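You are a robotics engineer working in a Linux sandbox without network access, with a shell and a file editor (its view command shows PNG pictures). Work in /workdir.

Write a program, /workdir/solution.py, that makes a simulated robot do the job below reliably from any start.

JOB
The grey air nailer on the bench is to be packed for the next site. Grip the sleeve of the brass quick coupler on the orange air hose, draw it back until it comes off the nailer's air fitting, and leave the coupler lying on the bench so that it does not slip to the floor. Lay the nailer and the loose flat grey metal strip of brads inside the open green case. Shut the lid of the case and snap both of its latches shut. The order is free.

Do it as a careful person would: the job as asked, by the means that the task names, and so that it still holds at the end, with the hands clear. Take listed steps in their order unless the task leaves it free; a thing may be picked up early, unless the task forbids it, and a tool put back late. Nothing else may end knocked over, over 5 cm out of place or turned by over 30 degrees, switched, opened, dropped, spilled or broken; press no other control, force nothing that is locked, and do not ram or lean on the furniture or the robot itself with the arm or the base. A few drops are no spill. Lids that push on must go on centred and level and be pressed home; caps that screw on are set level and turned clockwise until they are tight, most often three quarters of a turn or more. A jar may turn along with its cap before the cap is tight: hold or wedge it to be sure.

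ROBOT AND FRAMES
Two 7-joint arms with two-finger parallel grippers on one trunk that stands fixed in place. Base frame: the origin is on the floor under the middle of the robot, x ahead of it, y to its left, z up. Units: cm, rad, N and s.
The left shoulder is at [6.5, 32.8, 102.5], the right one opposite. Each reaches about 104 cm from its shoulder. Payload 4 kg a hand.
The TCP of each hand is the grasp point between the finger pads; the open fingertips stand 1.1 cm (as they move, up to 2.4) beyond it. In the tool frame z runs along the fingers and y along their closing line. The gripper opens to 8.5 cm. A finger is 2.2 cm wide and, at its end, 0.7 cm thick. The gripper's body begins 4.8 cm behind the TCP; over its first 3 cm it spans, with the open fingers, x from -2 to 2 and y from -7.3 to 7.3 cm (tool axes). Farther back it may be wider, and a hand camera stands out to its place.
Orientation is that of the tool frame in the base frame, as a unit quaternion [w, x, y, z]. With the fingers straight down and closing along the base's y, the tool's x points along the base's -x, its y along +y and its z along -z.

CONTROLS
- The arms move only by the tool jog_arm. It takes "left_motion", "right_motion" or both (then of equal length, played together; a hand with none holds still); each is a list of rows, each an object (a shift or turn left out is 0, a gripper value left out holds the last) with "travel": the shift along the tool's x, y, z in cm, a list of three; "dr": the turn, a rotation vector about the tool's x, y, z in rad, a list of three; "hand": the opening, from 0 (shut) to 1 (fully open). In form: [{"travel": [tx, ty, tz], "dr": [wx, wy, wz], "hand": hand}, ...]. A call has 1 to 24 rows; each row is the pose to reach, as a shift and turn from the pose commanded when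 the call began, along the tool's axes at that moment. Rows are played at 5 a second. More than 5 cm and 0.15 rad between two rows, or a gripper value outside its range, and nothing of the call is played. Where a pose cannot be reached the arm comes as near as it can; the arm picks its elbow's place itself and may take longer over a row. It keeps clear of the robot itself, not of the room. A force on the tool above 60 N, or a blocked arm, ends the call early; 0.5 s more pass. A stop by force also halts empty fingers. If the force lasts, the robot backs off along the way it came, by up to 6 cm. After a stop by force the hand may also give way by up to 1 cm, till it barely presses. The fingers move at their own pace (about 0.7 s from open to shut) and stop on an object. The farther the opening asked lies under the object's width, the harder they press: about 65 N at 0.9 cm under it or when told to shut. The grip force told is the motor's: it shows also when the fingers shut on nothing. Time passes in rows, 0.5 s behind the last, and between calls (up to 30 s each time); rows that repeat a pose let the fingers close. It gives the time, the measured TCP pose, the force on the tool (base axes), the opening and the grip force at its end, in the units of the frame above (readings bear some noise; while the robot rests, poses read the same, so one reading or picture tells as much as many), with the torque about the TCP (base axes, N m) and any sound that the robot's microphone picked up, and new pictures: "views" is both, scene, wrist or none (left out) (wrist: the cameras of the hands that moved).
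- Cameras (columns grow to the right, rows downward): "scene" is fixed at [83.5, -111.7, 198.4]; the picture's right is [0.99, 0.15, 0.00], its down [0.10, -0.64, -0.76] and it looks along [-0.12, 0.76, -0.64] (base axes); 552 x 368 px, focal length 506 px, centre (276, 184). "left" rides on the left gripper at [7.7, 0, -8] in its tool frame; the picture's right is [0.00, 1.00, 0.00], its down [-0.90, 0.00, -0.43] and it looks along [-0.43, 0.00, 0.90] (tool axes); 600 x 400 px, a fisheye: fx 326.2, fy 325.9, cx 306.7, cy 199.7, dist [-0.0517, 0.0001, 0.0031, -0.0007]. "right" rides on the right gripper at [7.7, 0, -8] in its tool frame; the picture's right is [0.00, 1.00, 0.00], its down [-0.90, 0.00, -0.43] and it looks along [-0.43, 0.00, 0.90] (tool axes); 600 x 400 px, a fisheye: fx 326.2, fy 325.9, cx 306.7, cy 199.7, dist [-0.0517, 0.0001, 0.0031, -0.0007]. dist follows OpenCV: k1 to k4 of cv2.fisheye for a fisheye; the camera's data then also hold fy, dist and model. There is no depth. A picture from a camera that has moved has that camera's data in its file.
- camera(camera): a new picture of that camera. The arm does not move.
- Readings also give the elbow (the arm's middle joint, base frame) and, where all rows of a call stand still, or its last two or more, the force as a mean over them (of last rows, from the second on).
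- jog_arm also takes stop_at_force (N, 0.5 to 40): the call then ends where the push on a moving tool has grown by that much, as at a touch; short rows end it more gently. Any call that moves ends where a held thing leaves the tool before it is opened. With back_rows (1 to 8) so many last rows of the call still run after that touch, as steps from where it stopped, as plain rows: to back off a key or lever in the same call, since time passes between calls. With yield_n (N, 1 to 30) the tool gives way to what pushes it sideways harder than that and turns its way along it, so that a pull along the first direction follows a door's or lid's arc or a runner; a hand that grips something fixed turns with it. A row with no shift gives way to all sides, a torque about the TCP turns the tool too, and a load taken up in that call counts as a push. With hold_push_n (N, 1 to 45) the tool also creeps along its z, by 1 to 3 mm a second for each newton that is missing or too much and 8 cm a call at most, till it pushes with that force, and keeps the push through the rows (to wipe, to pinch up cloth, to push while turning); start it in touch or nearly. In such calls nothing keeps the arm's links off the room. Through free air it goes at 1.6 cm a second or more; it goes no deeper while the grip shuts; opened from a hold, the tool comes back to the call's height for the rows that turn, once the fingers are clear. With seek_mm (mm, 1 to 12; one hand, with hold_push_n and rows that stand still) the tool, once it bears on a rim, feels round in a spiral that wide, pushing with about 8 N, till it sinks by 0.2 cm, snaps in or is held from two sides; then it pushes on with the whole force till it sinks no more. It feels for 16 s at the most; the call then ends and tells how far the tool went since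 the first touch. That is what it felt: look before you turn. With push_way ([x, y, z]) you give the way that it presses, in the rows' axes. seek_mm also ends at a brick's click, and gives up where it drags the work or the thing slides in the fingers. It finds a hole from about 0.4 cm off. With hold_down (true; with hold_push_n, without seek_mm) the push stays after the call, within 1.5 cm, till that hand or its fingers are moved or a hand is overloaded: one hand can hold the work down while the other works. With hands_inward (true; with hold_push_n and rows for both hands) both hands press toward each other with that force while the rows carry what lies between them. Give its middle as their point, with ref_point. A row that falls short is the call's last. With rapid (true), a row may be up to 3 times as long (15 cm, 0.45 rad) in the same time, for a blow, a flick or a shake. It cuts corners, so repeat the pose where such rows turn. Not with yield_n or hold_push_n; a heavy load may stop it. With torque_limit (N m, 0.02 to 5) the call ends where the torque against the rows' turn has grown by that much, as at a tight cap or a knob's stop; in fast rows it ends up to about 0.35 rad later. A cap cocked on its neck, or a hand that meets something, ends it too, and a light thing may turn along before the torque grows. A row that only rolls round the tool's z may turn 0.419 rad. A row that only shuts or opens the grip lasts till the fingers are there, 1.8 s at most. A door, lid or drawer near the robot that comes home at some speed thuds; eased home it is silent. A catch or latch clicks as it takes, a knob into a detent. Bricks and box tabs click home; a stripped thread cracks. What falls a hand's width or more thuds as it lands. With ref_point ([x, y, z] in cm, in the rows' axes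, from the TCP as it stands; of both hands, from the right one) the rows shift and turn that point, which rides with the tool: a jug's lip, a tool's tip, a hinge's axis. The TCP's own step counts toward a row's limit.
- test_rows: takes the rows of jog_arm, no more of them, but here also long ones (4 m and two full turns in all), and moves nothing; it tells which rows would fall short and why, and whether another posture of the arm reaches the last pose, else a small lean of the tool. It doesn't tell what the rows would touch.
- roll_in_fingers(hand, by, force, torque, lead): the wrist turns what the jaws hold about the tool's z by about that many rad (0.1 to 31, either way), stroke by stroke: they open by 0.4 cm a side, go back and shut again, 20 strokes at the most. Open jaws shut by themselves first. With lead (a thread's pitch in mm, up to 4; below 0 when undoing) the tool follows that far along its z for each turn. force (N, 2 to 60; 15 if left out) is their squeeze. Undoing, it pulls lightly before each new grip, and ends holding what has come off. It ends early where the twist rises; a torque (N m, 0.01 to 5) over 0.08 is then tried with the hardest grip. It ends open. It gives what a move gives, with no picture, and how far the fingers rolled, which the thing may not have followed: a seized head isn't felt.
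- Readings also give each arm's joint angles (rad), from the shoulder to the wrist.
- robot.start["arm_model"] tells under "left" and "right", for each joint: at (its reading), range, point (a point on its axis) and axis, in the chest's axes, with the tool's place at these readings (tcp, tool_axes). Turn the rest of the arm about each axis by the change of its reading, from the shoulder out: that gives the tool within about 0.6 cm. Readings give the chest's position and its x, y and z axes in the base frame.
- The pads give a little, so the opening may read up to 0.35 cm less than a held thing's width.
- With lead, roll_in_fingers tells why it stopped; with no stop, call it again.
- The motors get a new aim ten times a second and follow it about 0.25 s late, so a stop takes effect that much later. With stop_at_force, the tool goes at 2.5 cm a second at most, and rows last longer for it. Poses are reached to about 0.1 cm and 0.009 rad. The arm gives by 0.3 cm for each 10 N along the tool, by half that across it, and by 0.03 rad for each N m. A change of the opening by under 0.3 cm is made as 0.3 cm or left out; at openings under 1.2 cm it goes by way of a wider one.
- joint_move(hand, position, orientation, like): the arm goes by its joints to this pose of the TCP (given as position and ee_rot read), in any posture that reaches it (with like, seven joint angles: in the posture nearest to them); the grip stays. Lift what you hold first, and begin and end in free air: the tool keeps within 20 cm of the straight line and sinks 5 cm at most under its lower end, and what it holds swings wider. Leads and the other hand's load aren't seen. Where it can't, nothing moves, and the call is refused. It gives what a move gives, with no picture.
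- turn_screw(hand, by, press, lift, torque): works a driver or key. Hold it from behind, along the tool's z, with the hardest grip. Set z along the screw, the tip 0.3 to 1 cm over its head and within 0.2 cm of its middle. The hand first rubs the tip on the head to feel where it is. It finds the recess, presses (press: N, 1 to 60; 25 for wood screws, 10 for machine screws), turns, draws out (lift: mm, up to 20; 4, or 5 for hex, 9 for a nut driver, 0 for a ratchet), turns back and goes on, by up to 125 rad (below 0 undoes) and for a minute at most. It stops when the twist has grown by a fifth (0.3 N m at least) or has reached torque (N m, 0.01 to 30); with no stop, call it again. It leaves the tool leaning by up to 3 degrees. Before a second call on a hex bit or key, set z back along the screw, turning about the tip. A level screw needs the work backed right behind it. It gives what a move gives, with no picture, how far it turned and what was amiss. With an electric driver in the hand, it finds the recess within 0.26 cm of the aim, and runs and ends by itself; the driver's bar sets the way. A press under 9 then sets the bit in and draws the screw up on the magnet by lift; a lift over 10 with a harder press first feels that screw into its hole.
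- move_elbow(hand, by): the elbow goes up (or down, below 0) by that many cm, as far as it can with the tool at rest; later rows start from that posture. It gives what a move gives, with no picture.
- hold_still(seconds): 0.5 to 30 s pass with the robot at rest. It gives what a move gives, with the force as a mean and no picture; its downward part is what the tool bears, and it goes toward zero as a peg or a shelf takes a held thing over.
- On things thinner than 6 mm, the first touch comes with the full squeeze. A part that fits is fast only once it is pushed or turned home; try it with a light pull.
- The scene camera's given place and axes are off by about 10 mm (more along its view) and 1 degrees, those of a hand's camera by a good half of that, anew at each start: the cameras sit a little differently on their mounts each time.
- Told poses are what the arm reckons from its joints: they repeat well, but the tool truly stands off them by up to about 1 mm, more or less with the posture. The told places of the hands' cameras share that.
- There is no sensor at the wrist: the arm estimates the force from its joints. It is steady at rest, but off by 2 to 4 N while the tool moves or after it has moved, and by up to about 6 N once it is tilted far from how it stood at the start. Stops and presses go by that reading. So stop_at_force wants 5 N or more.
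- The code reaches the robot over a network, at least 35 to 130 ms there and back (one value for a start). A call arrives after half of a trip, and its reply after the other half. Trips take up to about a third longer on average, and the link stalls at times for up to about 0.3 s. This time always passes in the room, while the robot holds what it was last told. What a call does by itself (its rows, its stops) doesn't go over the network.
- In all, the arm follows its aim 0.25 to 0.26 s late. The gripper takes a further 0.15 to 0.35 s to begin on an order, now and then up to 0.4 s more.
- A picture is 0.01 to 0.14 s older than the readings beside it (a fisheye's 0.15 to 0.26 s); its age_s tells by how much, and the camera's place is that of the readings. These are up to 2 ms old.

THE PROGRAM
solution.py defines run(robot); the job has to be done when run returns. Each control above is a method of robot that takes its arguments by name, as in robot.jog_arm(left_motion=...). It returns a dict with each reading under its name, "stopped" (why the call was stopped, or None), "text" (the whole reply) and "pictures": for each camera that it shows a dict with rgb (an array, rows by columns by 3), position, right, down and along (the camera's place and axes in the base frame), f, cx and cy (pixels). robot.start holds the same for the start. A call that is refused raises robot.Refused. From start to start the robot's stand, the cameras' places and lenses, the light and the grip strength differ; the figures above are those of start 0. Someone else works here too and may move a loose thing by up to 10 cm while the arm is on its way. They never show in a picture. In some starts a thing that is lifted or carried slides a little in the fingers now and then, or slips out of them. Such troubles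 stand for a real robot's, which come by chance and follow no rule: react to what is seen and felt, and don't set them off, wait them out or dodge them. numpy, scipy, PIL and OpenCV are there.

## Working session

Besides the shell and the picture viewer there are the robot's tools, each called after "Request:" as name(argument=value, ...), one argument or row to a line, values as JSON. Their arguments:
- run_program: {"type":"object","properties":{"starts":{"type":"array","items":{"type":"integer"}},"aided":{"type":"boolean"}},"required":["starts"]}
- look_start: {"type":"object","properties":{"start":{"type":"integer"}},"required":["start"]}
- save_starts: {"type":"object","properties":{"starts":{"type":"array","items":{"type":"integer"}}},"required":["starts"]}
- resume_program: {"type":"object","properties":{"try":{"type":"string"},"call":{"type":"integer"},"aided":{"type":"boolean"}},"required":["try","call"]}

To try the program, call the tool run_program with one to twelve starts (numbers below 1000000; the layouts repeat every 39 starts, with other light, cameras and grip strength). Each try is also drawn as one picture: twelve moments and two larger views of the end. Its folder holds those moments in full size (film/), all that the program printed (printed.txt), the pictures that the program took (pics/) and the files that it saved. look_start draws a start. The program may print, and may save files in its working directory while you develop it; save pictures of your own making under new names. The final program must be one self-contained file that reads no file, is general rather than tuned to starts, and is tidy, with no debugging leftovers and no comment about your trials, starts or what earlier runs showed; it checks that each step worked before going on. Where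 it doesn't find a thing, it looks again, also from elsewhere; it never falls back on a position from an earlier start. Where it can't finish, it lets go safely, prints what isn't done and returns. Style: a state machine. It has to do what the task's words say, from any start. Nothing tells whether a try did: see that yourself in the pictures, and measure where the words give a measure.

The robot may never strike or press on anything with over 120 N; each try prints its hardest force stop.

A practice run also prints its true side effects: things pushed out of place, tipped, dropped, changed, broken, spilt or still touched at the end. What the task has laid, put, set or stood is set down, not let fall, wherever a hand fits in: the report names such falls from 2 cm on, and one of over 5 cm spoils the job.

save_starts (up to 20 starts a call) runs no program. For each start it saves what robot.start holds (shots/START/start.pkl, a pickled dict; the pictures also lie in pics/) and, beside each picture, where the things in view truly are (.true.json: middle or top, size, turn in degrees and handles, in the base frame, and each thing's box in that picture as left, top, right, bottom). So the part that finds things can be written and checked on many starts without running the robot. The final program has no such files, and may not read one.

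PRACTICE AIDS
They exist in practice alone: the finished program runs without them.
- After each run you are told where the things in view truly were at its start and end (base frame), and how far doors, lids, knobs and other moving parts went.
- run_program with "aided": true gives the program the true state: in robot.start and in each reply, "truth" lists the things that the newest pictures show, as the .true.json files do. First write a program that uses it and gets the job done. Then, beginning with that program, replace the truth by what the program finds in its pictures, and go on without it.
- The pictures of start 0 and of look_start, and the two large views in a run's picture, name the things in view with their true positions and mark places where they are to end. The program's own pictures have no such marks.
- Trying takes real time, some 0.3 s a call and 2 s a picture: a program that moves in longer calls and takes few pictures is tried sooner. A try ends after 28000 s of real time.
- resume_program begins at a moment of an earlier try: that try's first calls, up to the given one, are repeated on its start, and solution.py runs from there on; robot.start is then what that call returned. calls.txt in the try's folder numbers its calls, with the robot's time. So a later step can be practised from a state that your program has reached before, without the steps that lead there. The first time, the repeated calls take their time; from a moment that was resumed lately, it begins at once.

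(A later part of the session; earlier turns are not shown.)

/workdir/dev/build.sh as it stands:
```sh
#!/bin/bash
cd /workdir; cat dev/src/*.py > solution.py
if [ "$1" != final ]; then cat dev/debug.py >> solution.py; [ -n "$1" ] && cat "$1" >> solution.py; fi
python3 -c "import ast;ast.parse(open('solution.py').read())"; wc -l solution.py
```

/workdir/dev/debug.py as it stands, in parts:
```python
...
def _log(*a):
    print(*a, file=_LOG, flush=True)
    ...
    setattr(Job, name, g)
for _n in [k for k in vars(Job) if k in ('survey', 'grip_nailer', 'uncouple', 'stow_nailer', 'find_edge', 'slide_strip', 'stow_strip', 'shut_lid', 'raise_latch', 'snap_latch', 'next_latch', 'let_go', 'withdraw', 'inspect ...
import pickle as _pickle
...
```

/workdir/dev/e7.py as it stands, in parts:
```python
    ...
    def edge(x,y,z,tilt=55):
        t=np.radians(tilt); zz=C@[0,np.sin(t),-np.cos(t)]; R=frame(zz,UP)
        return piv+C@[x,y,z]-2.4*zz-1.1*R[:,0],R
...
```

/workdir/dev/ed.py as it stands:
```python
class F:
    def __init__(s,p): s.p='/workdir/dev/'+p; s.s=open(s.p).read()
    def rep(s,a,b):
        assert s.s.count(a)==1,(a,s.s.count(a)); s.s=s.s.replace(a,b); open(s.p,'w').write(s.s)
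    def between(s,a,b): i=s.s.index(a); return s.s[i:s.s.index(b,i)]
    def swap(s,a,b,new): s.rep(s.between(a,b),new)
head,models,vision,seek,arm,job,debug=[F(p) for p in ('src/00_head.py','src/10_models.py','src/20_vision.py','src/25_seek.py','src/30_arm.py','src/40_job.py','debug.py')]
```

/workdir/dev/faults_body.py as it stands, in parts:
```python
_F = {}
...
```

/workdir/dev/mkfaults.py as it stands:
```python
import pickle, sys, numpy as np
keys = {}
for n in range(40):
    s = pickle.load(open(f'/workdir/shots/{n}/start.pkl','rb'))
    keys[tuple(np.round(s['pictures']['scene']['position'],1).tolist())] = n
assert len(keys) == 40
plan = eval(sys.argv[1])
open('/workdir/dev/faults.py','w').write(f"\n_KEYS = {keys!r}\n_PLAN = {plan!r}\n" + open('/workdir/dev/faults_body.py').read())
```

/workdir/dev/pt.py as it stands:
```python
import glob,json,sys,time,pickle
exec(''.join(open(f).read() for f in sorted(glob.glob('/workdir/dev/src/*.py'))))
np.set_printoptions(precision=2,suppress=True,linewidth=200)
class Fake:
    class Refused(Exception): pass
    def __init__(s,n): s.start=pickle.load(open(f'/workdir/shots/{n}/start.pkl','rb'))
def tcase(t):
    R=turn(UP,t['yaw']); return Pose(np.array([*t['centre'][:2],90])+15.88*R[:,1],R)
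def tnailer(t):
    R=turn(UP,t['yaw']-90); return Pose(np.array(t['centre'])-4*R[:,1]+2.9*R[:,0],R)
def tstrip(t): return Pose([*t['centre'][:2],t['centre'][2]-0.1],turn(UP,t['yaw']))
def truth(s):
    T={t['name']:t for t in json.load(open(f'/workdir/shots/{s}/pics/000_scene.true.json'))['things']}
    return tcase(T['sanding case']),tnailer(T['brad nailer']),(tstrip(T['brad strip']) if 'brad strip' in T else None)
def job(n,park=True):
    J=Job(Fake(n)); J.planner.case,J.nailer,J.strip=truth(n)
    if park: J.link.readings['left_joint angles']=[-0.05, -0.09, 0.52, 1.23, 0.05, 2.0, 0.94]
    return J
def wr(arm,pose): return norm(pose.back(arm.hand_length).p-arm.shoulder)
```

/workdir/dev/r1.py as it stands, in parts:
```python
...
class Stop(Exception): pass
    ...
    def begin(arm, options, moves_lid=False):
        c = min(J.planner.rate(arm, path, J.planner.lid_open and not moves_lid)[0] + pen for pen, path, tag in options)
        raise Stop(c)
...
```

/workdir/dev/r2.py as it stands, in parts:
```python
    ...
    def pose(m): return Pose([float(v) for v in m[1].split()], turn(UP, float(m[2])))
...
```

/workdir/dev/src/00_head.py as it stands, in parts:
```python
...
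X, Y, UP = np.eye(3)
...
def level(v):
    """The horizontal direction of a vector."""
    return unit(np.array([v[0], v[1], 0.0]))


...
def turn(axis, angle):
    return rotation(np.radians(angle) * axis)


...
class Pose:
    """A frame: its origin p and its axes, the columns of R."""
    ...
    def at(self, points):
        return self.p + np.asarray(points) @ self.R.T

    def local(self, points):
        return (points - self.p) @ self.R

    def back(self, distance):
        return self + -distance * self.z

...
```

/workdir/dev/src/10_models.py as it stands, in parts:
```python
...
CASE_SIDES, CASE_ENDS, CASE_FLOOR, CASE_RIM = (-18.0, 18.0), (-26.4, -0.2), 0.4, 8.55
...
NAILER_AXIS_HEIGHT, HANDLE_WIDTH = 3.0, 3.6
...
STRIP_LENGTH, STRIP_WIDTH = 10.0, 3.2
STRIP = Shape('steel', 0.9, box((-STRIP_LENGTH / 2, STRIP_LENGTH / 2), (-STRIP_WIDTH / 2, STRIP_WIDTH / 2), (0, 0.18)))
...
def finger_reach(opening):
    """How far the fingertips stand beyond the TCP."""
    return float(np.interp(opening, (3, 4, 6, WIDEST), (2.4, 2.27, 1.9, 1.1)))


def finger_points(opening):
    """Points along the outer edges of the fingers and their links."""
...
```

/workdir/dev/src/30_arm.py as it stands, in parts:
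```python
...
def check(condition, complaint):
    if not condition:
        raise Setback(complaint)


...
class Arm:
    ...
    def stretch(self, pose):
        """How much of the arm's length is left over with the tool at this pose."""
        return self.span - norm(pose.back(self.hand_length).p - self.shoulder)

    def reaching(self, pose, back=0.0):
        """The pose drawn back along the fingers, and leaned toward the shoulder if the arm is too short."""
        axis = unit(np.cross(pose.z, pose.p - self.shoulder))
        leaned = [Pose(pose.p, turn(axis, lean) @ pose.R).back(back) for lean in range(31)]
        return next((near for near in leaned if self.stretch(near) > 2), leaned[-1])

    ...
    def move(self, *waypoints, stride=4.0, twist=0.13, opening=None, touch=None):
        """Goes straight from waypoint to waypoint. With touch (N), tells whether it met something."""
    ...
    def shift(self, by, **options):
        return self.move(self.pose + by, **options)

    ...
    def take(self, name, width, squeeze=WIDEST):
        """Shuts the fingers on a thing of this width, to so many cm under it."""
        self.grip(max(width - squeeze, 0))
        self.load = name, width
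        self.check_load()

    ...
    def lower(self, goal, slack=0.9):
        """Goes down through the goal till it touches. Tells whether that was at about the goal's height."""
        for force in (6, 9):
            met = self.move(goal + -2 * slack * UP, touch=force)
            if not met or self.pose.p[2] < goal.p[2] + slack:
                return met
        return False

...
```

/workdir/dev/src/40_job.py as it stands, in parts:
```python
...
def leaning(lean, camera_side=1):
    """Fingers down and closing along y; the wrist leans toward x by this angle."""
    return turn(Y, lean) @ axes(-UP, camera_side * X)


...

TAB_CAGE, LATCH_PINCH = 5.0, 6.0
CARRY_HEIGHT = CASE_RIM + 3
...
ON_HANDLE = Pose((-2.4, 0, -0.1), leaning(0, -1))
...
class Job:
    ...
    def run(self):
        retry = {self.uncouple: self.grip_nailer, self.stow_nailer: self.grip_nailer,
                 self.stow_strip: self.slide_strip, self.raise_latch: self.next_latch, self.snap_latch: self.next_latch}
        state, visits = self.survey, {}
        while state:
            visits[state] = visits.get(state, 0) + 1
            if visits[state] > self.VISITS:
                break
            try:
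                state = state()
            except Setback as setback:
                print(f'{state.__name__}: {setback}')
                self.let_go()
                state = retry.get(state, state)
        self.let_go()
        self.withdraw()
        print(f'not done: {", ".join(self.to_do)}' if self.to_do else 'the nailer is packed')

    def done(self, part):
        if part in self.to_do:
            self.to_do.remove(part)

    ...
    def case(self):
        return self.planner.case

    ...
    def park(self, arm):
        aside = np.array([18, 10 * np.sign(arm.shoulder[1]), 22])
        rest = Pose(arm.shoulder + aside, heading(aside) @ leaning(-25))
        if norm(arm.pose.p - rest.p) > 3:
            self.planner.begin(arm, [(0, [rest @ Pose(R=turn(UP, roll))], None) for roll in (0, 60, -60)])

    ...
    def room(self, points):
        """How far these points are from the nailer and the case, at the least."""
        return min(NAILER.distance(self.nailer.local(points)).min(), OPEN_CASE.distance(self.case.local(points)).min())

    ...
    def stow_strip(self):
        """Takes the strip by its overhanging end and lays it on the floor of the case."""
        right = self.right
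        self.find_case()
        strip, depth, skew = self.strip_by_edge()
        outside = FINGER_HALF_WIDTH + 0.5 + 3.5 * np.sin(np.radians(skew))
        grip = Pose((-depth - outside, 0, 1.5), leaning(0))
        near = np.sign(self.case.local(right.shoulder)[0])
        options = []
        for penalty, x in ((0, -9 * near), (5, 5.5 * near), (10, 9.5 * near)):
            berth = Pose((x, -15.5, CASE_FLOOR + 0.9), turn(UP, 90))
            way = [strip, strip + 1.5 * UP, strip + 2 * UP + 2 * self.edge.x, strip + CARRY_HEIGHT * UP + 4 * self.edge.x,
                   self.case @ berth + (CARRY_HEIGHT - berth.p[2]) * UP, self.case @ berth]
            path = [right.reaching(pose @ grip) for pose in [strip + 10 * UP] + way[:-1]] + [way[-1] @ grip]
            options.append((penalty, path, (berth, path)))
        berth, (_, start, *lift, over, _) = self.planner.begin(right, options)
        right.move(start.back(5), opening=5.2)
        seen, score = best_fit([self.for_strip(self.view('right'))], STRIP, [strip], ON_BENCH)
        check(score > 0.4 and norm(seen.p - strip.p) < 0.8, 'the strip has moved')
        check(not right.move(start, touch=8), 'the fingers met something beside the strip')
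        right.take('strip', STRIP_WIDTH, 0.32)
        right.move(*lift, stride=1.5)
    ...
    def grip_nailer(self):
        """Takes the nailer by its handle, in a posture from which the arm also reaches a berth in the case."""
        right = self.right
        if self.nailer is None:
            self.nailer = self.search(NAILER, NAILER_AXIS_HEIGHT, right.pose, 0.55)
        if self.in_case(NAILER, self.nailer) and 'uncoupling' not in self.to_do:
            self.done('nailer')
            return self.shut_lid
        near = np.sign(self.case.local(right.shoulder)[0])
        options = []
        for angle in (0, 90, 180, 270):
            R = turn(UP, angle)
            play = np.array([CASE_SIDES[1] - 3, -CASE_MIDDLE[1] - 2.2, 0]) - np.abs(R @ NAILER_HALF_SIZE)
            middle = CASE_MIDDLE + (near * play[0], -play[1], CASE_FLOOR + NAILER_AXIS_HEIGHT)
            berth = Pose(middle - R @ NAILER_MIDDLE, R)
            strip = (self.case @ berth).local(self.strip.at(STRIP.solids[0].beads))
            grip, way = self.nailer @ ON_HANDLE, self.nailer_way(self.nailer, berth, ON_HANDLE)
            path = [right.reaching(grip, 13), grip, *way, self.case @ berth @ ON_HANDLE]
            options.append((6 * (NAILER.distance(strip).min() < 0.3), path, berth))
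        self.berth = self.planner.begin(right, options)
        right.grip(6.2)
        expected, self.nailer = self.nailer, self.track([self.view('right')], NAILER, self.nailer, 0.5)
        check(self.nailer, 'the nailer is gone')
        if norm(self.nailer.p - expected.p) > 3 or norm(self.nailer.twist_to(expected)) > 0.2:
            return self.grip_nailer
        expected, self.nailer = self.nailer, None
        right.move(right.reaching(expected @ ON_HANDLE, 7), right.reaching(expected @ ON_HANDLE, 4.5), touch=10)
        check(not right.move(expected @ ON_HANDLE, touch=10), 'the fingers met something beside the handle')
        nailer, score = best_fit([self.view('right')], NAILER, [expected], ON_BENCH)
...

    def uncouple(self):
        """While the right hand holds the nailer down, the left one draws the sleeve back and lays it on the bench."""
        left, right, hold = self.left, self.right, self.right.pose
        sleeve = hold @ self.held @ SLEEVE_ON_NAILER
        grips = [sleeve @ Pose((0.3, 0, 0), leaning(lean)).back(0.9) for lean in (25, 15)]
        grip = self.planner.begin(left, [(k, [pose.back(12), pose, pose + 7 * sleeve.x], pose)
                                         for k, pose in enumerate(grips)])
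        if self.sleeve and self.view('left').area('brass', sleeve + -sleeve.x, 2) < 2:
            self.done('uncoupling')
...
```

```bash
cd /workdir && cp -r dev/src dev/src_034 && cat > /tmp/e.py <<'EOF'
exec(open('/workdir/dev/ed.py').read())
job.rep('''        near = np.sign(self.case.local(right.shoulder)[0])
        options = []
        for penalty, x in ((0, -9 * near), (5, 5.5 * near), (10, 9.5 * near)):
            berth = Pose((x, -15.5, CASE_FLOOR + 0.9), turn(UP, 90))
            way = [strip, strip + 1.5 * UP, strip + 2 * UP + 2 * self.edge.x, strip + CARRY_HEIGHT * UP + 4 * self.edge.x,
                   self.case @ berth + (CARRY_HEIGHT - berth.p[2]) * UP, self.case @ berth]
''','''        # It is raised well behind the edge, so that it stays on the bench should it slip.
        bulk = (strip + 2 * UP).at([*STRIP.corners, *grip.at(finger_points(STRIP_WIDTH))])
        inside = strip + max([2] + [k for k in range(8) if self.room(bulk + k * self.edge.x) > 2]) * self.edge.x
        near = np.sign(self.case.local(right.shoulder)[0])
        options = []
        for penalty, x in ((0, -9 * near), (5, 5.5 * near), (10, 9.5 * near)):
            berth = Pose((x, -15.5, CASE_FLOOR + 0.9), turn(UP, 90))
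            way = [strip, strip + 1.5 * UP, inside + 2 * UP, inside + CARRY_HEIGHT * UP,
                   self.case @ berth + (CARRY_HEIGHT - berth.p[2]) * UP, self.case @ berth]
''')
job.rep('''            self.done('nailer')
            return self.shut_lid
        near = np.sign''','''            self.done('nailer')
            return self.shut_lid
        if right.stretch(self.nailer @ ON_HANDLE) < 0.5:
            return self.fetch_nailer
        near = np.sign''')
job.rep('''    def uncouple(self):''','''    def fetch_nailer(self):
        """Slides the nailer with the left hand to where the right arm is long enough for it."""
        left, right = self.left, self.right
        nailer, self.nailer = self.nailer, None
        nearer = (4 - right.stretch(nailer @ ON_HANDLE)) * level(right.shoulder - nailer.p)
        grips = [nailer @ ON_HANDLE @ Pose(R=turn(UP, roll)) for roll in (0, 180)]
        self.park(right)
        grip = self.planner.begin(left, [(0, [pose.back(13), pose, pose + nearer], pose) for pose in grips])
        left.move(grip.back(7), opening=HANDLE_CAGE)
        check(not left.move(grip, touch=10), 'the fingers met something beside the handle')
        left.take('handle', HANDLE_WIDTH)
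        left.move(grip + nearer + 0.3 * UP, stride=1)
        left.grip(HANDLE_CAGE)
        left.move(left.pose.back(13))
        self.park(left)
        self.nailer = nailer + nearer
        return self.grip_nailer

    def uncouple(self):''')
job.rep("right.grip(6.2)","right.grip(HANDLE_CAGE)")
job.rep("TAB_CAGE, LATCH_PINCH = 5.0, 6.0","HANDLE_CAGE, TAB_CAGE, LATCH_PINCH = 6.2, 5.0, 6.0")
job.rep('''        retry = {self.uncouple: self.grip_nailer, self.stow_nailer: self.grip_nailer,
                 self.stow_strip: self.slide_strip, self.raise_latch: self.next_latch, self.snap_latch: self.next_latch}
''','''        retry = {self.stow_strip: self.slide_strip,
                 **dict.fromkeys((self.fetch_nailer, self.uncouple, self.stow_nailer), self.grip_nailer),
                 **dict.fromkeys((self.raise_latch, self.snap_latch), self.next_latch)}
''')
debug.rep("'survey', 'grip_nailer',","'survey', 'fetch_nailer', 'grip_nailer',")
EOF
python3 /tmp/e.py; cat > dev/r3.py <<'EOF'
exec(open('/workdir/dev/pt.py').read())
for n in (0,1,2):
    J = job(n); print(n, J.right.stretch(J.nailer @ ON_HANDLE))
EOF
python3 dev/r3.py
```

```text
0 2.090368828202017
1 27.372330728940128
2 6.382311120476814
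```

```bash
cd /workdir && cat >> dev/faults_body.py <<'EOF'
def _shove(J, what, d):
    _log('** SHOVE', what, d)
    vec = np.array([d[0], d[1], 0.0])
    if what == 'nailer':
        arm = J.left
        J.park(J.right)
        grips = [J.nailer @ ON_HANDLE @ Pose(R=turn(UP, r)) for r in (0, 180)]
        g = J.planner.begin(arm, [(0, [p.back(13), p, p + vec], p) for p in grips])
        arm.move(g.back(7), opening=6.2); arm.move(g, touch=10); arm.take('h', HANDLE_WIDTH)
        arm.move(Pose(g.p + vec + 0.3 * UP, turn(UP, d[2]) @ g.R), stride=1, twist=0.04); arm.grip(6.2); arm.move(arm.pose.back(13)); J.park(arm)
    if what == 'case':
        arm = J.right
        side = np.sign(J.case.local(arm.shoulder)[0])
        grips = [J.case @ Pose((side * 17.8, -13.3, CASE_RIM - 0.5), turn(UP, r) @ leaning(0)) for r in (90, -90)]
        g = J.planner.begin(arm, [(0, [p.back(10), p, p + vec], p) for p in grips])
        arm.move(g.back(5), opening=3); arm.move(g, touch=10); arm.grip(0)
        arm.move(Pose(g.p + vec, turn(UP, d[2]) @ g.R), stride=1, twist=0.04); arm.grip(3); arm.move(arm.pose.back(12)); J.park(arm)
    if what == 'strip':
        arm = J.right
        grips = [J.strip @ Pose((0, 0, 0.2), turn(UP, r) @ leaning(0)).back(finger_reach(5.5)) for r in (90, -90)]
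        g = J.planner.begin(arm, [(0, [arm.reaching(p, 10), p, p + vec], p) for p in grips])
        arm.move(g.back(3), opening=5.5); arm.lower(g); arm.shift(-0.45 * UP); g = arm.pose
        arm.move(Pose(g.p + vec, turn(UP, d[2]) @ g.R), stride=1, twist=0.05); arm.shift(2 * UP, stride=1); arm.shift(8 * UP)
    _log('** SHOVED')
def _before2(name):
    f = getattr(Job, name)
    def g(self):
        for what in ('strip', 'nailer', 'case'):
            d = _F.pop(f'shove {what}@{name}', None)
            if d is not None: _shove(self, what, d)
        return f(self)
    g.__name__ = name
    setattr(Job, name, g)
for _n in ('find_edge', 'slide_strip', 'stow_strip', 'grip_nailer', 'shut_lid', 'raise_latch'): _before2(_n)
EOF
python3 dev/mkfaults.py "{
0:{'shove nailer@grip_nailer':(6,6,15)},
1:{'shove strip@find_edge':(6,7,30),'shove nailer@grip_nailer':(6,-3,-20)},
2:{'shove strip@slide_strip':(0,9,-30),'shove nailer@grip_nailer':(9,3,-15)},
3:{'shove case@stow_strip':(4,6,0)},
4:{'shove case@shut_lid':(7,3,0),'drop strip':(1,0.9)},
5:{'shove nailer@grip_nailer':(-5,7,0),'drop strip':(1,0.7)},
}" && dev/build.sh dev/faults.py
```

```text
1378 solution.py
```

Request:
run_program(
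  starts=[0,1,2,3,4,5],
  aided=true,
)

```text
start 0: the program ran to its end; ended at 454 s after 256 calls; force stops 0; side effects: none; picture: runs/036_start0/film.png
truly, at the start (base frame, cm): air hose coupler middle [44.6, 25.4, 93.0], turned -135.0 degrees; brad nailer middle [50.5, 13.9, 93.0], turned -135.0 degrees; sanding case middle [77.3, -14.4, 94.2], turned -27.0 degrees; brad strip middle [32.5, 15.6, 90.1], turned 135.0 degrees; sanding case lid middle [85.8, 2.4, 111.7], turned to 100.0 degrees (shut 0.0, open 100.0); sanding case latch middle [61.3, -21.9, 95.7], turned to 70.0 degrees (shut 0.0, open 70.0); sanding case latch middle [80.6, -31.7, 95.7], turned to 70.0 degrees (shut 0.0, open 70.0); nailer magazine cover middle [44.9, 10.5, 93.8], slid to 0.0 (shut 0.0, open 12.5); nailer trigger middle [52.7, 12.7, 93.0], slid to -0.0 (shut 0.0, open 0.7); driver bit middle [71.6, 34.6, 121.5], turned 43.0 degrees; driver bit middle [74.5, 30.6, 121.5], turned 42.0 degrees; nailer safety nose middle [48.8, 2.1, 93.0], slid to -0.0 (shut 0.0, open 0.7); driver bit middle [79.0, 26.2, 121.5], turned 21.0 degrees
truly, at the end (base frame, cm): air hose coupler middle [38.2, 23.7, 91.4], turned -130.0 degrees; sanding case middle [77.4, -14.3, 94.2], turned -27.0 degrees; sanding case lid middle [78.6, -12.1, 99.2], turned to -0.0 degrees (shut 0.0, open 100.0); sanding case latch middle [62.5, -20.1, 98.3], turned to 0.0 degrees (shut 0.0, open 70.0); sanding case latch middle [81.7, -29.8, 98.3], turned to 0.0 degrees (shut 0.0, open 70.0)
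truly, parts that move: sanding case lid turns from 0 (shut) to 100 (open) degrees: 100 at the start, -0 to 100 on the way, -0 at the end; sanding case latch turns from 0 (shut) to 70 (open) degrees: 70 at the start, -0 to 70 on the way, -0 at the end; sanding case latch turns from 0 (shut) to 70 (open) degrees: 70 at the start, 3.5 to 70 on the way, 3.6 at the end; nailer magazine cover slides from 0 (shut) to 125 (open) mm: 0 at the start, 0 to 0 on the way, 0 at the end; nailer trigger slides from 0 (shut) to 7 (open) mm: -0 at the start, -0 to -0 on the way, -0 at the end; nailer safety nose slides from 0 (shut) to 7 (open) mm: -0 at the start, -0 to -0 on the way, -0 at the end; sanding case latch turns from 0 (shut) to 70 (open) degrees: 70 at the start, 70 to 70 on the way, 70 at the end; sanding case latch turns from 0 (shut) to 70 (open) degrees: 0 at the start, 0 to 0 on the way, 0 at the end
0 {'shove nailer@grip_nailer': (6, 6, 15)}
the nailer is packed

start 1: the program ran to its end; ended at 409 s after 243 calls; force stops 0; side effects: none; picture: runs/036_start1/film.png
truly, at the start (base frame, cm): air hose coupler middle [44.5, -8.5, 93.0], turned -180.0 degrees; brad nailer middle [40.5, -20.9, 93.0], turned -180.0 degrees; sanding case middle [39.5, -59.8, 94.2], turned -72.0 degrees; brad strip middle [29.0, -7.0, 90.1], turned 90.0 degrees; sanding case lid middle [57.4, -54.0, 111.7], turned to 100.0 degrees (shut 0.0, open 100.0); sanding case latch middle [22.9, -53.9, 95.7], turned to 70.0 degrees (shut 0.0, open 70.0); sanding case latch middle [29.5, -74.4, 95.7], turned to 70.0 degrees (shut 0.0, open 70.0); nailer safety nose middle [31.0, -28.0, 93.0], slid to -0.0 (shut 0.0, open 0.7); nailer trigger middle [41.2, -23.3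, 93.0], slid to -0.0 (shut 0.0, open 0.7); nailer magazine cover middle [34.2, -19.4, 93.8], slid to 0.0 (shut 0.0, open 12.5); driver bit middle [69.4, -32.3, 121.5], turned -24.0 degrees; carpenter pencil middle [74.4, -43.4, 121.6], turned -88.0 degrees; carpenter pencil middle [68.5, -61.7, 121.6], turned -84.0 degrees
truly, at the end (base frame, cm): air hose coupler middle [44.2, -4.6, 91.4], turned -180.0 degrees; brad nailer middle [39.8, -54.9, 93.4], turned -162.0 degrees; sanding case middle [39.7, -59.8, 94.2], turned -72.0 degrees; sanding case lid middle [42.1, -59.0, 99.2], turned to -0.0 degrees (shut 0.0, open 100.0); sanding case latch middle [25.1, -53.2, 98.3], turned to 0.0 degrees (shut 0.0, open 70.0); sanding case latch middle [31.7, -73.7, 98.3], turned to 0.0 degrees (shut 0.0, open 70.0)
truly, parts that move: sanding case lid turns from 0 (shut) to 100 (open) degrees: 100 at the start, -0 to 100 on the way, -0 at the end; sanding case latch turns from 0 (shut) to 70 (open) degrees: 70 at the start, 3.9 to 70 on the way, 3.9 at the end; sanding case latch turns from 0 (shut) to 70 (open) degrees: 70 at the start, 70 to 70 on the way, 70 at the end; nailer safety nose slides from 0 (shut) to 7 (open) mm: -0 at the start, -0 to -0 on the way, -0 at the end; nailer trigger slides from 0 (shut) to 7 (open) mm: -0 at the start, -0 to -0 on the way, -0 at the end; nailer magazine cover slides from 0 (shut) to 125 (open) mm: 0 at the start, 0 to 0 on the way, 0 at the end; sanding case latch turns from 0 (shut) to 70 (open) degrees: 70 at the start, 70 to 70 on the way, 70 at the end; sanding case latch turns from 0 (shut) to 70 (open) degrees: 3.3 at the start, 0 to 3.3 on the way, 0 at the end
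1 {'shove strip@find_edge': (6, 7, 30), 'shove nailer@grip_nailer': (6, -3, -20)}
grip_nailer: that is out of the left arm's reach
the nailer is packed

start 2: the program ran to its end; ended at 464 s after 269 calls; force stops 0; side effects: none; picture: runs/036_start2/film.png
truly, at the start (base frame, cm): air hose coupler middle [41.0, 21.9, 93.0], turned -135.0 degrees; brad nailer middle [46.9, 10.3, 93.0], turned -135.0 degrees; sanding case middle [73.7, -17.9, 94.2], turned -27.0 degrees; brad strip middle [29.0, 12.0, 90.1], turned 135.0 degrees; sanding case lid middle [82.3, -1.1, 111.7], turned to 100.0 degrees (shut 0.0, open 100.0); sanding case latch middle [57.8, -25.5, 95.7], turned to 70.0 degrees (shut 0.0, open 70.0); sanding case latch middle [77.0, -35.3, 95.7], turned to 70.0 degrees (shut 0.0, open 70.0); driver bit middle [64.4, 33.5, 121.5], turned 46.0 degrees; driver bit middle [66.4, 32.7, 121.5], turned 34.0 degrees; driver bit middle [68.1, 31.0, 121.5], turned 43.0 degrees; nailer magazine cover middle [41.4, 7.0, 93.8], slid to 0.0 (shut 0.0, open 12.5); nailer trigger middle [49.2, 9.2, 93.0], slid to -0.0 (shut 0.0, open 0.7); driver bit middle [69.9, 29.4, 121.5], turned 40.0 degrees; driver bit middle [71.0, 27.1, 121.5], turned 42.0 degrees; driver bit middle [73.5, 25.9, 121.5], turned 64.0 degrees; nailer safety nose middle [45.3, -1.4, 93.0], slid to -0.0 (shut 0.0, open 0.7)
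truly, at the end (base frame, cm): air hose coupler middle [45.4, 26.4, 91.4], turned -138.0 degrees; brad nailer middle [69.6, -13.3, 93.4], turned -27.0 degrees; sanding case middle [73.8, -17.9, 94.2], turned -27.0 degrees; sanding case lid middle [74.9, -15.6, 99.2], turned to -0.0 degrees (shut 0.0, open 100.0); sanding case latch middle [58.8, -23.6, 98.3], turned to 0.0 degrees (shut 0.0, open 70.0); sanding case latch middle [78.1, -33.4, 98.3], turned to 0.0 degrees (shut 0.0, open 70.0); driver bit middle [64.4, 33.5, 121.5], turned 46.0 degrees; driver bit middle [66.4, 32.7, 121.5], turned 34.0 degrees
truly, parts that move: sanding case lid turns from 0 (shut) to 100 (open) degrees: 100 at the start, -0 to 100 on the way, -0 at the end; sanding case latch turns from 0 (shut) to 70 (open) degrees: 70 at the start, 70 to 70 on the way, 70 at the end; sanding case latch turns from 0 (shut) to 70 (open) degrees: 70 at the start, 70 to 70 on the way, 70 at the end; nailer magazine cover slides from 0 (shut) to 125 (open) mm: 0 at the start, 0 to 0 on the way, 0 at the end; nailer trigger slides from 0 (shut) to 7 (open) mm: -0 at the start, -0 to -0 on the way, -0 at the end; nailer safety nose slides from 0 (shut) to 7 (open) mm: -0 at the start, -0 to -0 on the way, -0 at the end; sanding case latch turns from 0 (shut) to 70 (open) degrees: 4 at the start, -0 to 4.4 on the way, 0 at the end; sanding case latch turns from 0 (shut) to 70 (open) degrees: 0 at the start, 0 to 0 on the way, 0 at the end
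2 {'shove strip@slide_strip': (0, 9, -30), 'shove nailer@grip_nailer': (9, 3, -15)}
the nailer is packed

start 3: the program ran to its end; ended at 392 s after 232 calls; force stops 0; side effects: none; picture: runs/036_start3/film.png
truly, at the start (base frame, cm): air hose coupler middle [44.6, 25.4, 93.0], turned -135.0 degrees; brad nailer middle [50.5, 13.9, 93.0], turned -135.0 degrees; sanding case middle [77.3, -14.4, 94.2], turned -27.0 degrees; brad strip middle [32.5, 15.6, 90.1], turned 135.0 degrees; sanding case lid middle [85.8, 2.4, 111.7], turned to 100.0 degrees (shut 0.0, open 100.0); sanding case latch middle [61.3, -21.9, 95.7], turned to 70.0 degrees (shut 0.0, open 70.0); sanding case latch middle [80.6, -31.7, 95.7], turned to 70.0 degrees (shut 0.0, open 70.0); nailer magazine cover middle [44.9, 10.5, 93.8], slid to 0.0 (shut 0.0, open 12.5); driver bit middle [67.9, 37.0, 121.5], turned 46.0 degrees; nailer trigger middle [52.7, 12.7, 93.0], slid to -0.0 (shut 0.0, open 0.7); driver bit middle [69.9, 36.2, 121.5], turned 34.0 degrees; driver bit middle [71.6, 34.6, 121.5], turned 43.0 degrees; driver bit middle [73.4, 32.9, 121.5], turned 40.0 degrees; driver bit middle [74.5, 30.6, 121.5], turned 42.0 degrees; nailer safety nose middle [48.8, 2.1, 93.0], slid to -0.0 (shut 0.0, open 0.7); driver bit middle [77.0, 29.5, 121.5], turned 64.0 degrees
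truly, at the end (base frame, cm): air hose coupler middle [41.7, 27.9, 91.4], turned -135.0 degrees; brad nailer middle [73.2, -9.9, 93.4], turned -27.0 degrees; sanding case middle [77.5, -14.3, 94.2], turned -26.0 degrees; sanding case lid middle [78.7, -12.0, 99.2], turned to -0.0 degrees (shut 0.0, open 100.0); sanding case latch middle [62.6, -20.1, 98.3], turned to 0.0 degrees (shut 0.0, open 70.0); sanding case latch middle [81.9, -29.7, 98.3], turned to 0.0 degrees (shut 0.0, open 70.0); driver bit middle [67.9, 37.0, 121.5], turned 46.0 degrees
truly, parts that move: sanding case lid turns from 0 (shut) to 100 (open) degrees: 100 at the start, -0 to 100 on the way, -0 at the end; sanding case latch turns from 0 (shut) to 70 (open) degrees: 70 at the start, 3.7 to 70 on the way, 4.3 at the end; sanding case latch turns from 0 (shut) to 70 (open) degrees: 70 at the start, 4.1 to 70 on the way, 4.4 at the end; nailer magazine cover slides from 0 (shut) to 125 (open) mm: 0 at the start, 0 to 0 on the way, 0 at the end; nailer trigger slides from 0 (shut) to 7 (open) mm: -0 at the start, -0 to -0 on the way, -0 at the end; nailer safety nose slides from 0 (shut) to 7 (open) mm: -0 at the start, -0 to -0 on the way, -0 at the end; sanding case latch turns from 0 (shut) to 70 (open) degrees: -0 at the start, -0 to -0 on the way, 0 at the end; sanding case latch turns from 0 (shut) to 70 (open) degrees: 4.4 at the start, 0 to 4.4 on the way, 0 at the end
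3 {'shove case@stow_strip': (4, 6, 0)}
stow_strip: that is out of the right arm's reach
the nailer is packed

start 4: the program ran to its end; ended at 744 s after 434 calls; force stops 0; side effects: sanding case was pushed out of place; picture: runs/036_start4/film.png
truly, at the start (base frame, cm): air hose coupler middle [44.5, -8.5, 93.0], turned -180.0 degrees; brad nailer middle [40.5, -20.9, 93.0], turned -180.0 degrees; sanding case middle [39.5, -59.8, 94.2], turned -72.0 degrees; brad strip middle [29.0, -7.0, 90.1], turned 90.0 degrees; sanding case lid middle [57.4, -54.0, 111.7], turned to 100.0 degrees (shut 0.0, open 100.0); sanding case latch middle [22.9, -53.9, 95.7], turned to 70.0 degrees (shut 0.0, open 70.0); sanding case latch middle [29.5, -74.4, 95.7], turned to 70.0 degrees (shut 0.0, open 70.0); nailer safety nose middle [31.0, -28.0, 93.0], slid to -0.0 (shut 0.0, open 0.7); nailer trigger middle [41.2, -23.3, 93.0], slid to -0.0 (shut 0.0, open 0.7); nailer magazine cover middle [34.2, -19.4, 93.8], slid to 0.0 (shut 0.0, open 12.5); driver bit middle [69.3, -35.4, 121.5], turned 7.0 degrees; driver bit middle [69.4, -32.3, 121.5], turned -24.0 degrees; driver bit middle [69.3, -26.1, 121.5], turned -3.0 degrees; driver bit middle [70.3, -28.6, 121.5], turned 19.0 degrees; driver bit middle [70.2, -23.6, 121.5], turned -5.0 degrees; driver bit middle [70.1, -21.2, 121.5], turned -2.0 degrees
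truly, at the end (base frame, cm): air hose coupler middle [44.2, -4.6, 91.4], turned -179.0 degrees; brad nailer middle [46.0, -52.5, 93.4], turned -164.0 degrees; sanding case middle [45.7, -57.5, 94.2], turned -74.0 degrees; brad strip middle [48.4, -66.3, 90.5], turned 16.0 degrees; sanding case lid middle [60.6, -53.3, 112.0], turned to 85.5 degrees (shut 0.0, open 100.0); sanding case latch middle [31.1, -50.3, 98.2], turned to 4.4 degrees (shut 0.0, open 70.0); sanding case latch middle [35.1, -71.6, 95.7], turned to 70.0 degrees (shut 0.0, open 70.0); nailer magazine cover middle [39.6, -52.7, 94.2], slid to 0.0 (shut 0.0, open 12.5); nailer safety nose middle [38.8, -61.9, 93.4], slid to -0.0 (shut 0.0, open 0.7); nailer trigger middle [47.4, -54.6, 93.4], slid to -0.0 (shut 0.0, open 0.7)
truly, parts that move: sanding case lid turns from 0 (shut) to 100 (open) degrees: 100 at the start, 85.5 to 100 on the way, 85.5 at the end; sanding case latch turns from 0 (shut) to 70 (open) degrees: 70 at the start, 70 to 70 on the way, 70 at the end; sanding case latch turns from 0 (shut) to 70 (open) degrees: 70 at the start, 70 to 70 on the way, 70 at the end; nailer safety nose slides from 0 (shut) to 7 (open) mm: -0 at the start, -0 to -0 on the way, -0 at the end; nailer trigger slides from 0 (shut) to 7 (open) mm: -0 at the start, -0 to -0 on the way, -0 at the end; nailer magazine cover slides from 0 (shut) to 125 (open) mm: 0 at the start, 0 to 0 on the way, 0 at the end; sanding case latch turns from 0 (shut) to 70 (open) degrees: 70 at the start, 4.4 to 70 on the way, 4.4 at the end; sanding case latch turns from 0 (shut) to 70 (open) degrees: 70 at the start, 70 to 70 on the way, 70 at the end
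4 {'shove case@shut_lid': (7, 3, 0), 'drop strip': (1, 0.9)}
stow_strip: the strip is not between the fingers
snap_latch: the finger did not come down on the lid
snap_latch: the finger did not come down on the lid
snap_latch: the finger did not come down on the lid
snap_latch: the finger did not come down on the lid
snap_latch: the finger did not come down on the lid
snap_latch: the finger did not come down on the lid
snap_latch: the finger did not come down on the lid
snap_latch: the finger did not come down on the lid
snap_latch: the finger did not come down on the lid
snap_latch: the finger did not come down on the lid
snap_latch: the finger did not come down on the lid
snap_latch: the finger did not come down on the lid
not done: left latch, right latch, coupler on the bench

start 5: the program ran to its end; ended at 539 s after 318 calls; force stops 0; side effects: air coupler on the floor; picture: runs/036_start5/film.png
truly, at the start (base frame, cm): air hose coupler middle [41.0, 21.9, 93.0], turned -135.0 degrees; brad nailer middle [46.9, 10.3, 93.0], turned -135.0 degrees; sanding case middle [73.7, -17.9, 94.2], turned -27.0 degrees; brad strip middle [29.0, 12.0, 90.1], turned 135.0 degrees; sanding case lid middle [82.3, -1.1, 111.7], turned to 100.0 degrees (shut 0.0, open 100.0); sanding case latch middle [57.8, -25.5, 95.7], turned to 70.0 degrees (shut 0.0, open 70.0); sanding case latch middle [77.0, -35.3, 95.7], turned to 70.0 degrees (shut 0.0, open 70.0); driver bit middle [64.4, 33.5, 121.5], turned 46.0 degrees; driver bit middle [66.4, 32.7, 121.5], turned 34.0 degrees; driver bit middle [68.1, 31.0, 121.5], turned 43.0 degrees; nailer magazine cover middle [41.4, 7.0, 93.8], slid to 0.0 (shut 0.0, open 12.5); nailer trigger middle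 [49.2, 9.2, 93.0], slid to -0.0 (shut 0.0, open 0.7); driver bit middle [69.9, 29.4, 121.5], turned 40.0 degrees; driver bit middle [71.0, 27.1, 121.5], turned 42.0 degrees; driver bit middle [73.5, 25.9, 121.5], turned 64.0 degrees; nailer safety nose middle [45.3, -1.4, 93.0], slid to -0.0 (shut 0.0, open 0.7)
truly, at the end (base frame, cm): air hose coupler middle [12.4, 39.4, 1.3], turned 51.0 degrees; sanding case middle [73.9, -17.8, 94.2], turned -27.0 degrees; sanding case lid middle [75.0, -15.6, 99.2], turned to -0.0 degrees (shut 0.0, open 100.0); sanding case latch middle [58.9, -23.5, 98.3], turned to 0.0 degrees (shut 0.0, open 70.0); sanding case latch middle [78.1, -33.3, 98.3], turned to 0.0 degrees (shut 0.0, open 70.0); driver bit middle [64.4, 33.5, 121.5], turned 46.0 degrees; driver bit middle [66.4, 32.7, 121.5], turned 34.0 degrees
truly, parts that move: sanding case lid turns from 0 (shut) to 100 (open) degrees: 100 at the start, -0 to 100 on the way, -0 at the end; sanding case latch turns from 0 (shut) to 70 (open) degrees: 70 at the start, 1.6 to 70 on the way, 1.6 at the end; sanding case latch turns from 0 (shut) to 70 (open) degrees: 70 at the start, 70 to 70 on the way, 70 at the end; nailer magazine cover slides from 0 (shut) to 125 (open) mm: 0 at the start, 0 to 0 on the way, 0 at the end; nailer trigger slides from 0 (shut) to 7 (open) mm: -0 at the start, -0 to -0 on the way, -0 at the end; nailer safety nose slides from 0 (shut) to 7 (open) mm: -0 at the start, -0 to -0 on the way, -0 at the end; sanding case latch turns from 0 (shut) to 70 (open) degrees: -0 at the start, -0 to -0 on the way, 0 at the end; sanding case latch turns from 0 (shut) to 70 (open) degrees: 70 at the start, 3.8 to 70 on the way, 3.9 at the end
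5 {'shove nailer@grip_nailer': (-5, 7, 0), 'drop strip': (1, 0.7)}
stow_strip: the strip is not between the fingers
uncouple: the coupler does not lie where it was put
not done: coupler on the bench
```

```bash
cd /workdir && awk '/SHOVED/{f=1} f' runs/036_start4/trace.txt | cut -c1-190 | head -60
```

```text
** SHOVED
== shut_lid after call 185 clock 316.6 cpu 12
  [186] joi 0 t=318.4 r p=[33.27, -52.71, 118.6] F=[-0.8, -0.1, 0.4] w=3.0 g=0.1 q=[-0.58, -0.26, 0.04, 1.71, 0.02, 1.25, -0.01] 
    plan right [1.5, 1.6, 1.6]
  [187] jog 2 t=320.2 r p=[33.27, -52.72, 118.56] F=[-0.8, -0.2, 0.3] w=8.52 g=0.0 q=[-0.57, -0.26, 0.04, 1.72, 0.02, 1.25, -0.01] 
  [189] picture right
  [191] picture scene
    fit OPEN_CASE n=1 score 0.34 [ 55.42 -54.79  90.04] yaw -74.1 tilt 0.0 err [-5.54 -1.67  0.04] -0.1
    fit SHUT_CASE n=1 score 0.39 [ 60.18 -53.75  90.04] yaw -73.8 tilt 0.0 err [-0.78 -0.63  0.04] 0.2
  [193] picture scene
    fit SHUT_CASE n=1 score 0.32 [ 60.26 -53.46  90.04] yaw -73.0 tilt 0.0 err [-0.71 -0.34  0.04] 1.0
    fit SHUT_CASE n=7 score 0.69 [ 61.25 -53.55  90.04] yaw -74.5 tilt 0.0 err [ 0.29 -0.43  0.04] -0.5
== next_latch after call 193 clock 323.6 cpu 12
== raise_latch after call 193 clock 323.6 cpu 12
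  [194] joi 0 t=326.7 r p=[16.04, -52.07, 109.73] F=[1.4, -1.2, -0.2] w=8.52 g=0.1 q=[-0.85, -0.24, 0.16, 1.89, 0.05, 1.49, 0.68] 
  [195] joi 0 t=332.7 r p=[20.34, -53.69, 106.24] F=[-1.9, -1.0, 1.4] w=8.52 g=0.1 q=[-1.88, 0.12, 0.06, 2.15, -0.73, 1.57, 2.48] 
    plan right [13.2, 45.1, 184.5]
  [197] picture right
  [199] picture scene
    fit SHUT_CASE n=1 score 0.50 [ 61.22 -53.21  90.04] yaw -73.4 tilt 0.0 err [ 0.26 -0.09  0.04] 0.6
    fit SHUT_CASE n=7 score 0.51 [ 61.33 -53.31  90.04] yaw -74.1 tilt 0.0 err [ 0.37 -0.19  0.04] -0.1
  [200] jog 2 t=337.5 r p=[20.34, -53.69, 106.25] F=[-1.9, -0.9, 1.4] w=0.0 g=42.3 q=[-1.88, 0.12, 0.06, 2.15, -0.73, 1.57, 2.48] 
  [201] jog 4 t=338.8 r p=[20.41, -54.06, 94.28] F=[-2.0, -1.4, 1.2] w=0.0 g=42.0 q=[-1.9, 0.44, 0.03, 2.31, -0.79, 1.25, 2.82] 
  [202] jog 10 t=344.2 r p=[28.09, -51.79, 100.94] F=[-1.5, -0.5, 0.3] w=0.0 g=42.0 q=[-1.7, 0.17, -0.06, 2.32, -0.91, 1.28, 2.51] 
  [203] jog 5 t=345.8 r p=[21.7, -53.71, 112.6] F=[-1.0, -0.8, 0.2] w=0.0 g=42.2 q=[-1.81, 0.02, 0.06, 2.01, -0.76, 1.72, 2.29] 
== snap_latch after call 203 clock 345.8 cpu 12
  [204] joi 0 t=349.9 r p=[32.57, -50.52, 113.66] F=[-1.8, -0.5, -0.6] w=0.0 g=42.0 q=[-1.08, 0.03, -0.5, 1.55, 0.01, 1.57, 2.44] 
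    plan right [2.9, 2.3]
  [205] jog 2 t=351.6 r p=[32.56, -50.47, 113.68] F=[-1.8, -0.6, -0.6] w=6.04 g=0.0 q=[-1.08, 0.02, -0.5, 1.55, 0.01, 1.57, 2.44] 
  [207] picture right
  [209] picture scene
    fit SHUT_CASE n=1 score 0.72 [ 61.13 -53.28  90.04] yaw -74.3 tilt 0.0 err [ 0.16 -0.16  0.04] -0.3
  [210] jog 3 t=355.1 r p=[32.4, -50.11, 105.16] F=[-1.8, -0.8, -0.1] w=6.08 g=0.0 q=[-1.05, 0.05, -0.5, 1.8, 0.03, 1.3, 2.39] 
  [211] jog 2 t=357.8 r p=[32.61, -50.18, 99.94] F=[-0.9, 0.9, 0.4] w=6.08 g=0.1 q=[-1.03, 0.1, -0.49, 1.92, 0.05, 1.13, 2.37] 
!! SETBACK snap_latch the finger did not come down on the lid
== let_go after call 211 clock 357.8 cpu 12
  [212] jog 2 t=360.0 r p=[32.54, -50.14, 104.01] F=[-1.4, -0.1, -1.2] w=6.08 g=0.0 q=[-1.04, 0.06, -0.48, 1.83, 0.02, 1.26, 2.4] 
  [213] jog 1 t=362.2 r p=[32.49, -50.13, 107.9] F=[-1.7, -0.4, -1.8] w=6.08 g=0.1 q=[-1.04, 0.03, -0.47, 1.72, 0.01, 1.39, 2.42] 
== next_latch after call 213 clock 362.2 cpu 12
== raise_latch after call 213 clock 362.2 cpu 12
  [214] joi 0 t=365.2 r p=[25.68, -50.65, 114.92] F=[-0.9, 0.6, 0.7] w=6.08 g=0.0 q=[-1.71, -0.08, -0.12, 1.89, -0.7, 1.71, 2.48] 
  [215] joi 0 t=367.0 r p=[20.26, -53.58, 106.26] F=[-1.9, -0.1, 1.4] w=6.08 g=0.1 q=[-2.08, 0.13, -0.16, 2.14, -0.72, 1.56, 2.46] 
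    plan right [12.7, 42.9, 170.7]
  [217] picture right
  [219] picture scene
    fit SHUT_CASE n=1 score 0.53 [ 61.21 -53.23  90.04] yaw -73.5 tilt 0.0 err [ 0.25 -0.1   0.04] 0.5
    fit SHUT_CASE n=7 score 0.54 [ 61.21 -53.22  90.04] yaw -73.4 tilt 0.0 err [ 0.25 -0.1   0.04] 0.6
  [220] jog 2 t=371.4 r p=[20.28, -53.58, 106.27] F=[-2.1, 0.2, 1.5] w=0.0 g=46.7 q=[-2.08, 0.13, -0.16, 2.14, -0.72, 1.56, 2.46] 
  [221] jog 4 t=372.9 r p=[20.25, -54.02, 94.26] F=[0.0, -0.4, 0.7] w=0.0 g=46.3 q=[-2.07, 0.44, -0.21, 2.3, -0.74, 1.17, 2.71] 
  [222] jog 10 t=378.3 r p=[28.02, -51.85, 101.04] F=[-0.5, -1.4, 1.1] w=0.0 g=46.5 q=[-1.96, 0.18, -0.33, 2.32, -0.89, 1.23, 2.48] 
  [223] jog 4 t=379.7 r p=[21.74, -53.77, 112.5] F=[-1.0, -1.0, 0.2] w=0.0 g=46.5 q=[-2.07, 0.04, -0.2, 2.01, -0.76, 1.71, 2.29] 
== snap_latch after call 223 clock 379.7 cpu 13
  [224] joi 0 t=384.4 r p=[32.62, -50.47, 113.69] F=[-1.6, -0.1, 0.0] w=0.0 g=46.6 q=[-1.0, 0.02, -0.42, 1.55, 0.01, 1.57, 2.44] 
    plan right [3.0, 2.4]
  [225] jog 2 t=386.1 r p=[32.57, -50.49, 113.69] F=[-2.0, 0.5, -0.1] w=6.0 g=0.0 q=[-1.0, 0.02, -0.42, 1.55, 0.0, 1.57, 2.44] 
  [227] picture right
  [229] picture scene
    fit SHUT_CASE n=1 score 0.72 [ 61.13 -53.28  90.04] yaw -74.3 tilt 0.0 err [ 0.16 -0.16  0.04] -0.3
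  [230] jog 3 t=389.6 r p=[32.4, -50.04, 105.15] F=[0.3, -0.1, 0.9] w=6.0 g=0.0 q=[-0.97, 0.05, -0.42, 1.8, 0.02, 1.31, 2.4] 
  [231] jog 2 t=392.3 r p=[32.58, -50.2, 99.93] F=[-0.6, -1.4, -0.3] w=6.0 g=0.0 q=[-0.96, 0.1, -0.41, 1.93, 0.04, 1.12, 2.38] 
```

View /workdir/runs/036_start4/film.png

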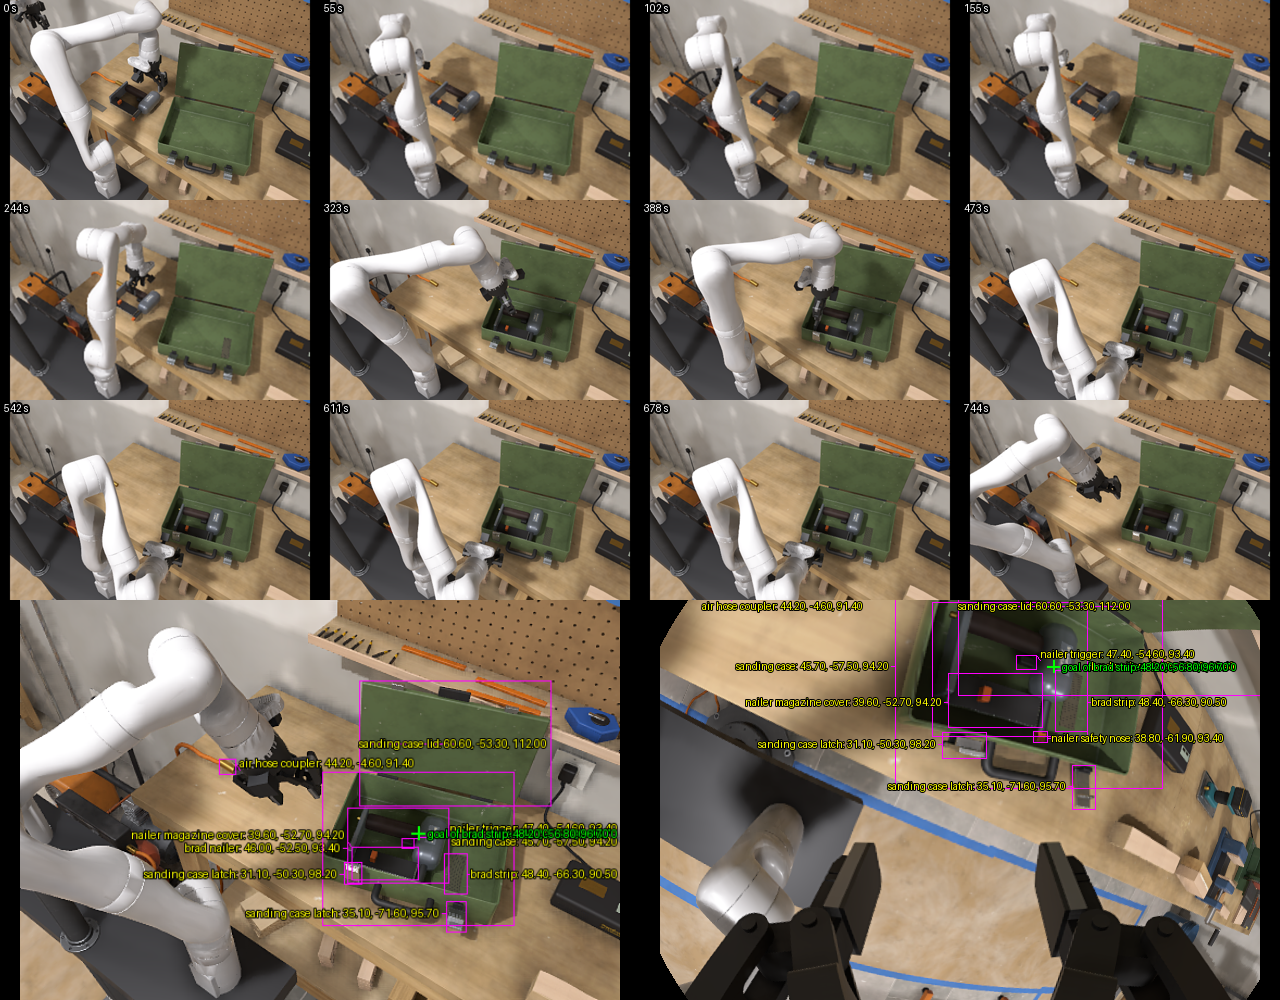

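```bash
cd /workdir && cat dev/rv.py | head -40; ls runs/034_start3939/pics | head -8; awk '/== shut_lid/{f=1} /== next_latch/{exit} f' runs/034_start3939/trace.txt | grep -E "==|picture|fit"
```

```text
"""replays the fits of a run: fits(run) gives (state, shape name, picture file, pose, score, opening)"""
exec(open('/workdir/dev/vt.py').read())
import re
def fits(run):
    d=glob.glob(f'/workdir/runs/{run}*')[0]; files=sorted(f for f in glob.glob(d+'/pics/*.png') if not f.split('/')[-1].startswith('000'))
    k=-1; st=''; w=8.5; out=[]; last={}; mounts={}
    L=open(d+'/trace.txt').read().splitlines()
    for l in L:
        m=re.match(r'\s+mount (\w+) \[(.*)\] \[(.*)\]',l)
        if m: mounts[m[1]]=Pose(np.array(m[2].split(),float),rotation(np.radians(np.array(m[3].split(),float))))
    for l in L:
        m=re.match(r'== (\w+)',l)
        if m: st=m[1]
        m=re.search(r' r p=.* w=(\S+)',l)
        if m: w=float(m[1])
        m=re.search(r'picture (\w+)',l)
        if m: k+=1; last[m[1]]=(files[k],w)
        m=re.search(r'fit (\w+) n=(\d) score (\S+) \[([^]]*)\] yaw (\S+)',l)
        if m and 'right' in last: out.append((st,m[1],last['right'][0],Pose(np.array(m[4].split(),float),turn(UP,float(m[5]))),float(m[3]),last['right'][1],mounts.get('right',Pose())))
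    return out
000_left.json
000_left.png
000_right.json
000_right.png
000_scene.json
000_scene.png
002_scene.json
002_scene.png
== shut_lid after call 133 clock 224.7 cpu 10
  [137] picture right
  [139] picture scene
    fit OPEN_CASE n=1 score 0.95 [84.66 -0.18 89.71] yaw -26.9 tilt 0.0 
    fit SHUT_CASE n=1 score 0.67 [85.09  0.1  89.71] yaw -26.9 tilt 0.0 
  [141] picture scene
    fit OPEN_CASE n=1 score 0.96 [84.67 -0.18 89.71] yaw -26.9 tilt 0.0 
  [145] picture right
  [147] picture scene
    fit OPEN_CASE n=1 score 0.88 [84.65 -0.21 89.71] yaw -26.9 tilt 0.0 
  [156] picture scene
== shut_lid after call 156 clock 258.6 cpu 11
  [162] picture right
  [164] picture scene
    fit OPEN_CASE n=1 score 0.33 [84.9   0.   89.71] yaw -28.3 tilt 0.0 
    fit SHUT_CASE n=1 score 0.83 [84.77 -0.15 89.71] yaw -26.8 tilt 0.0 
  [166] picture scene
    fit SHUT_CASE n=1 score 0.84 [84.76 -0.15 89.71] yaw -26.8 tilt 0.0 
```

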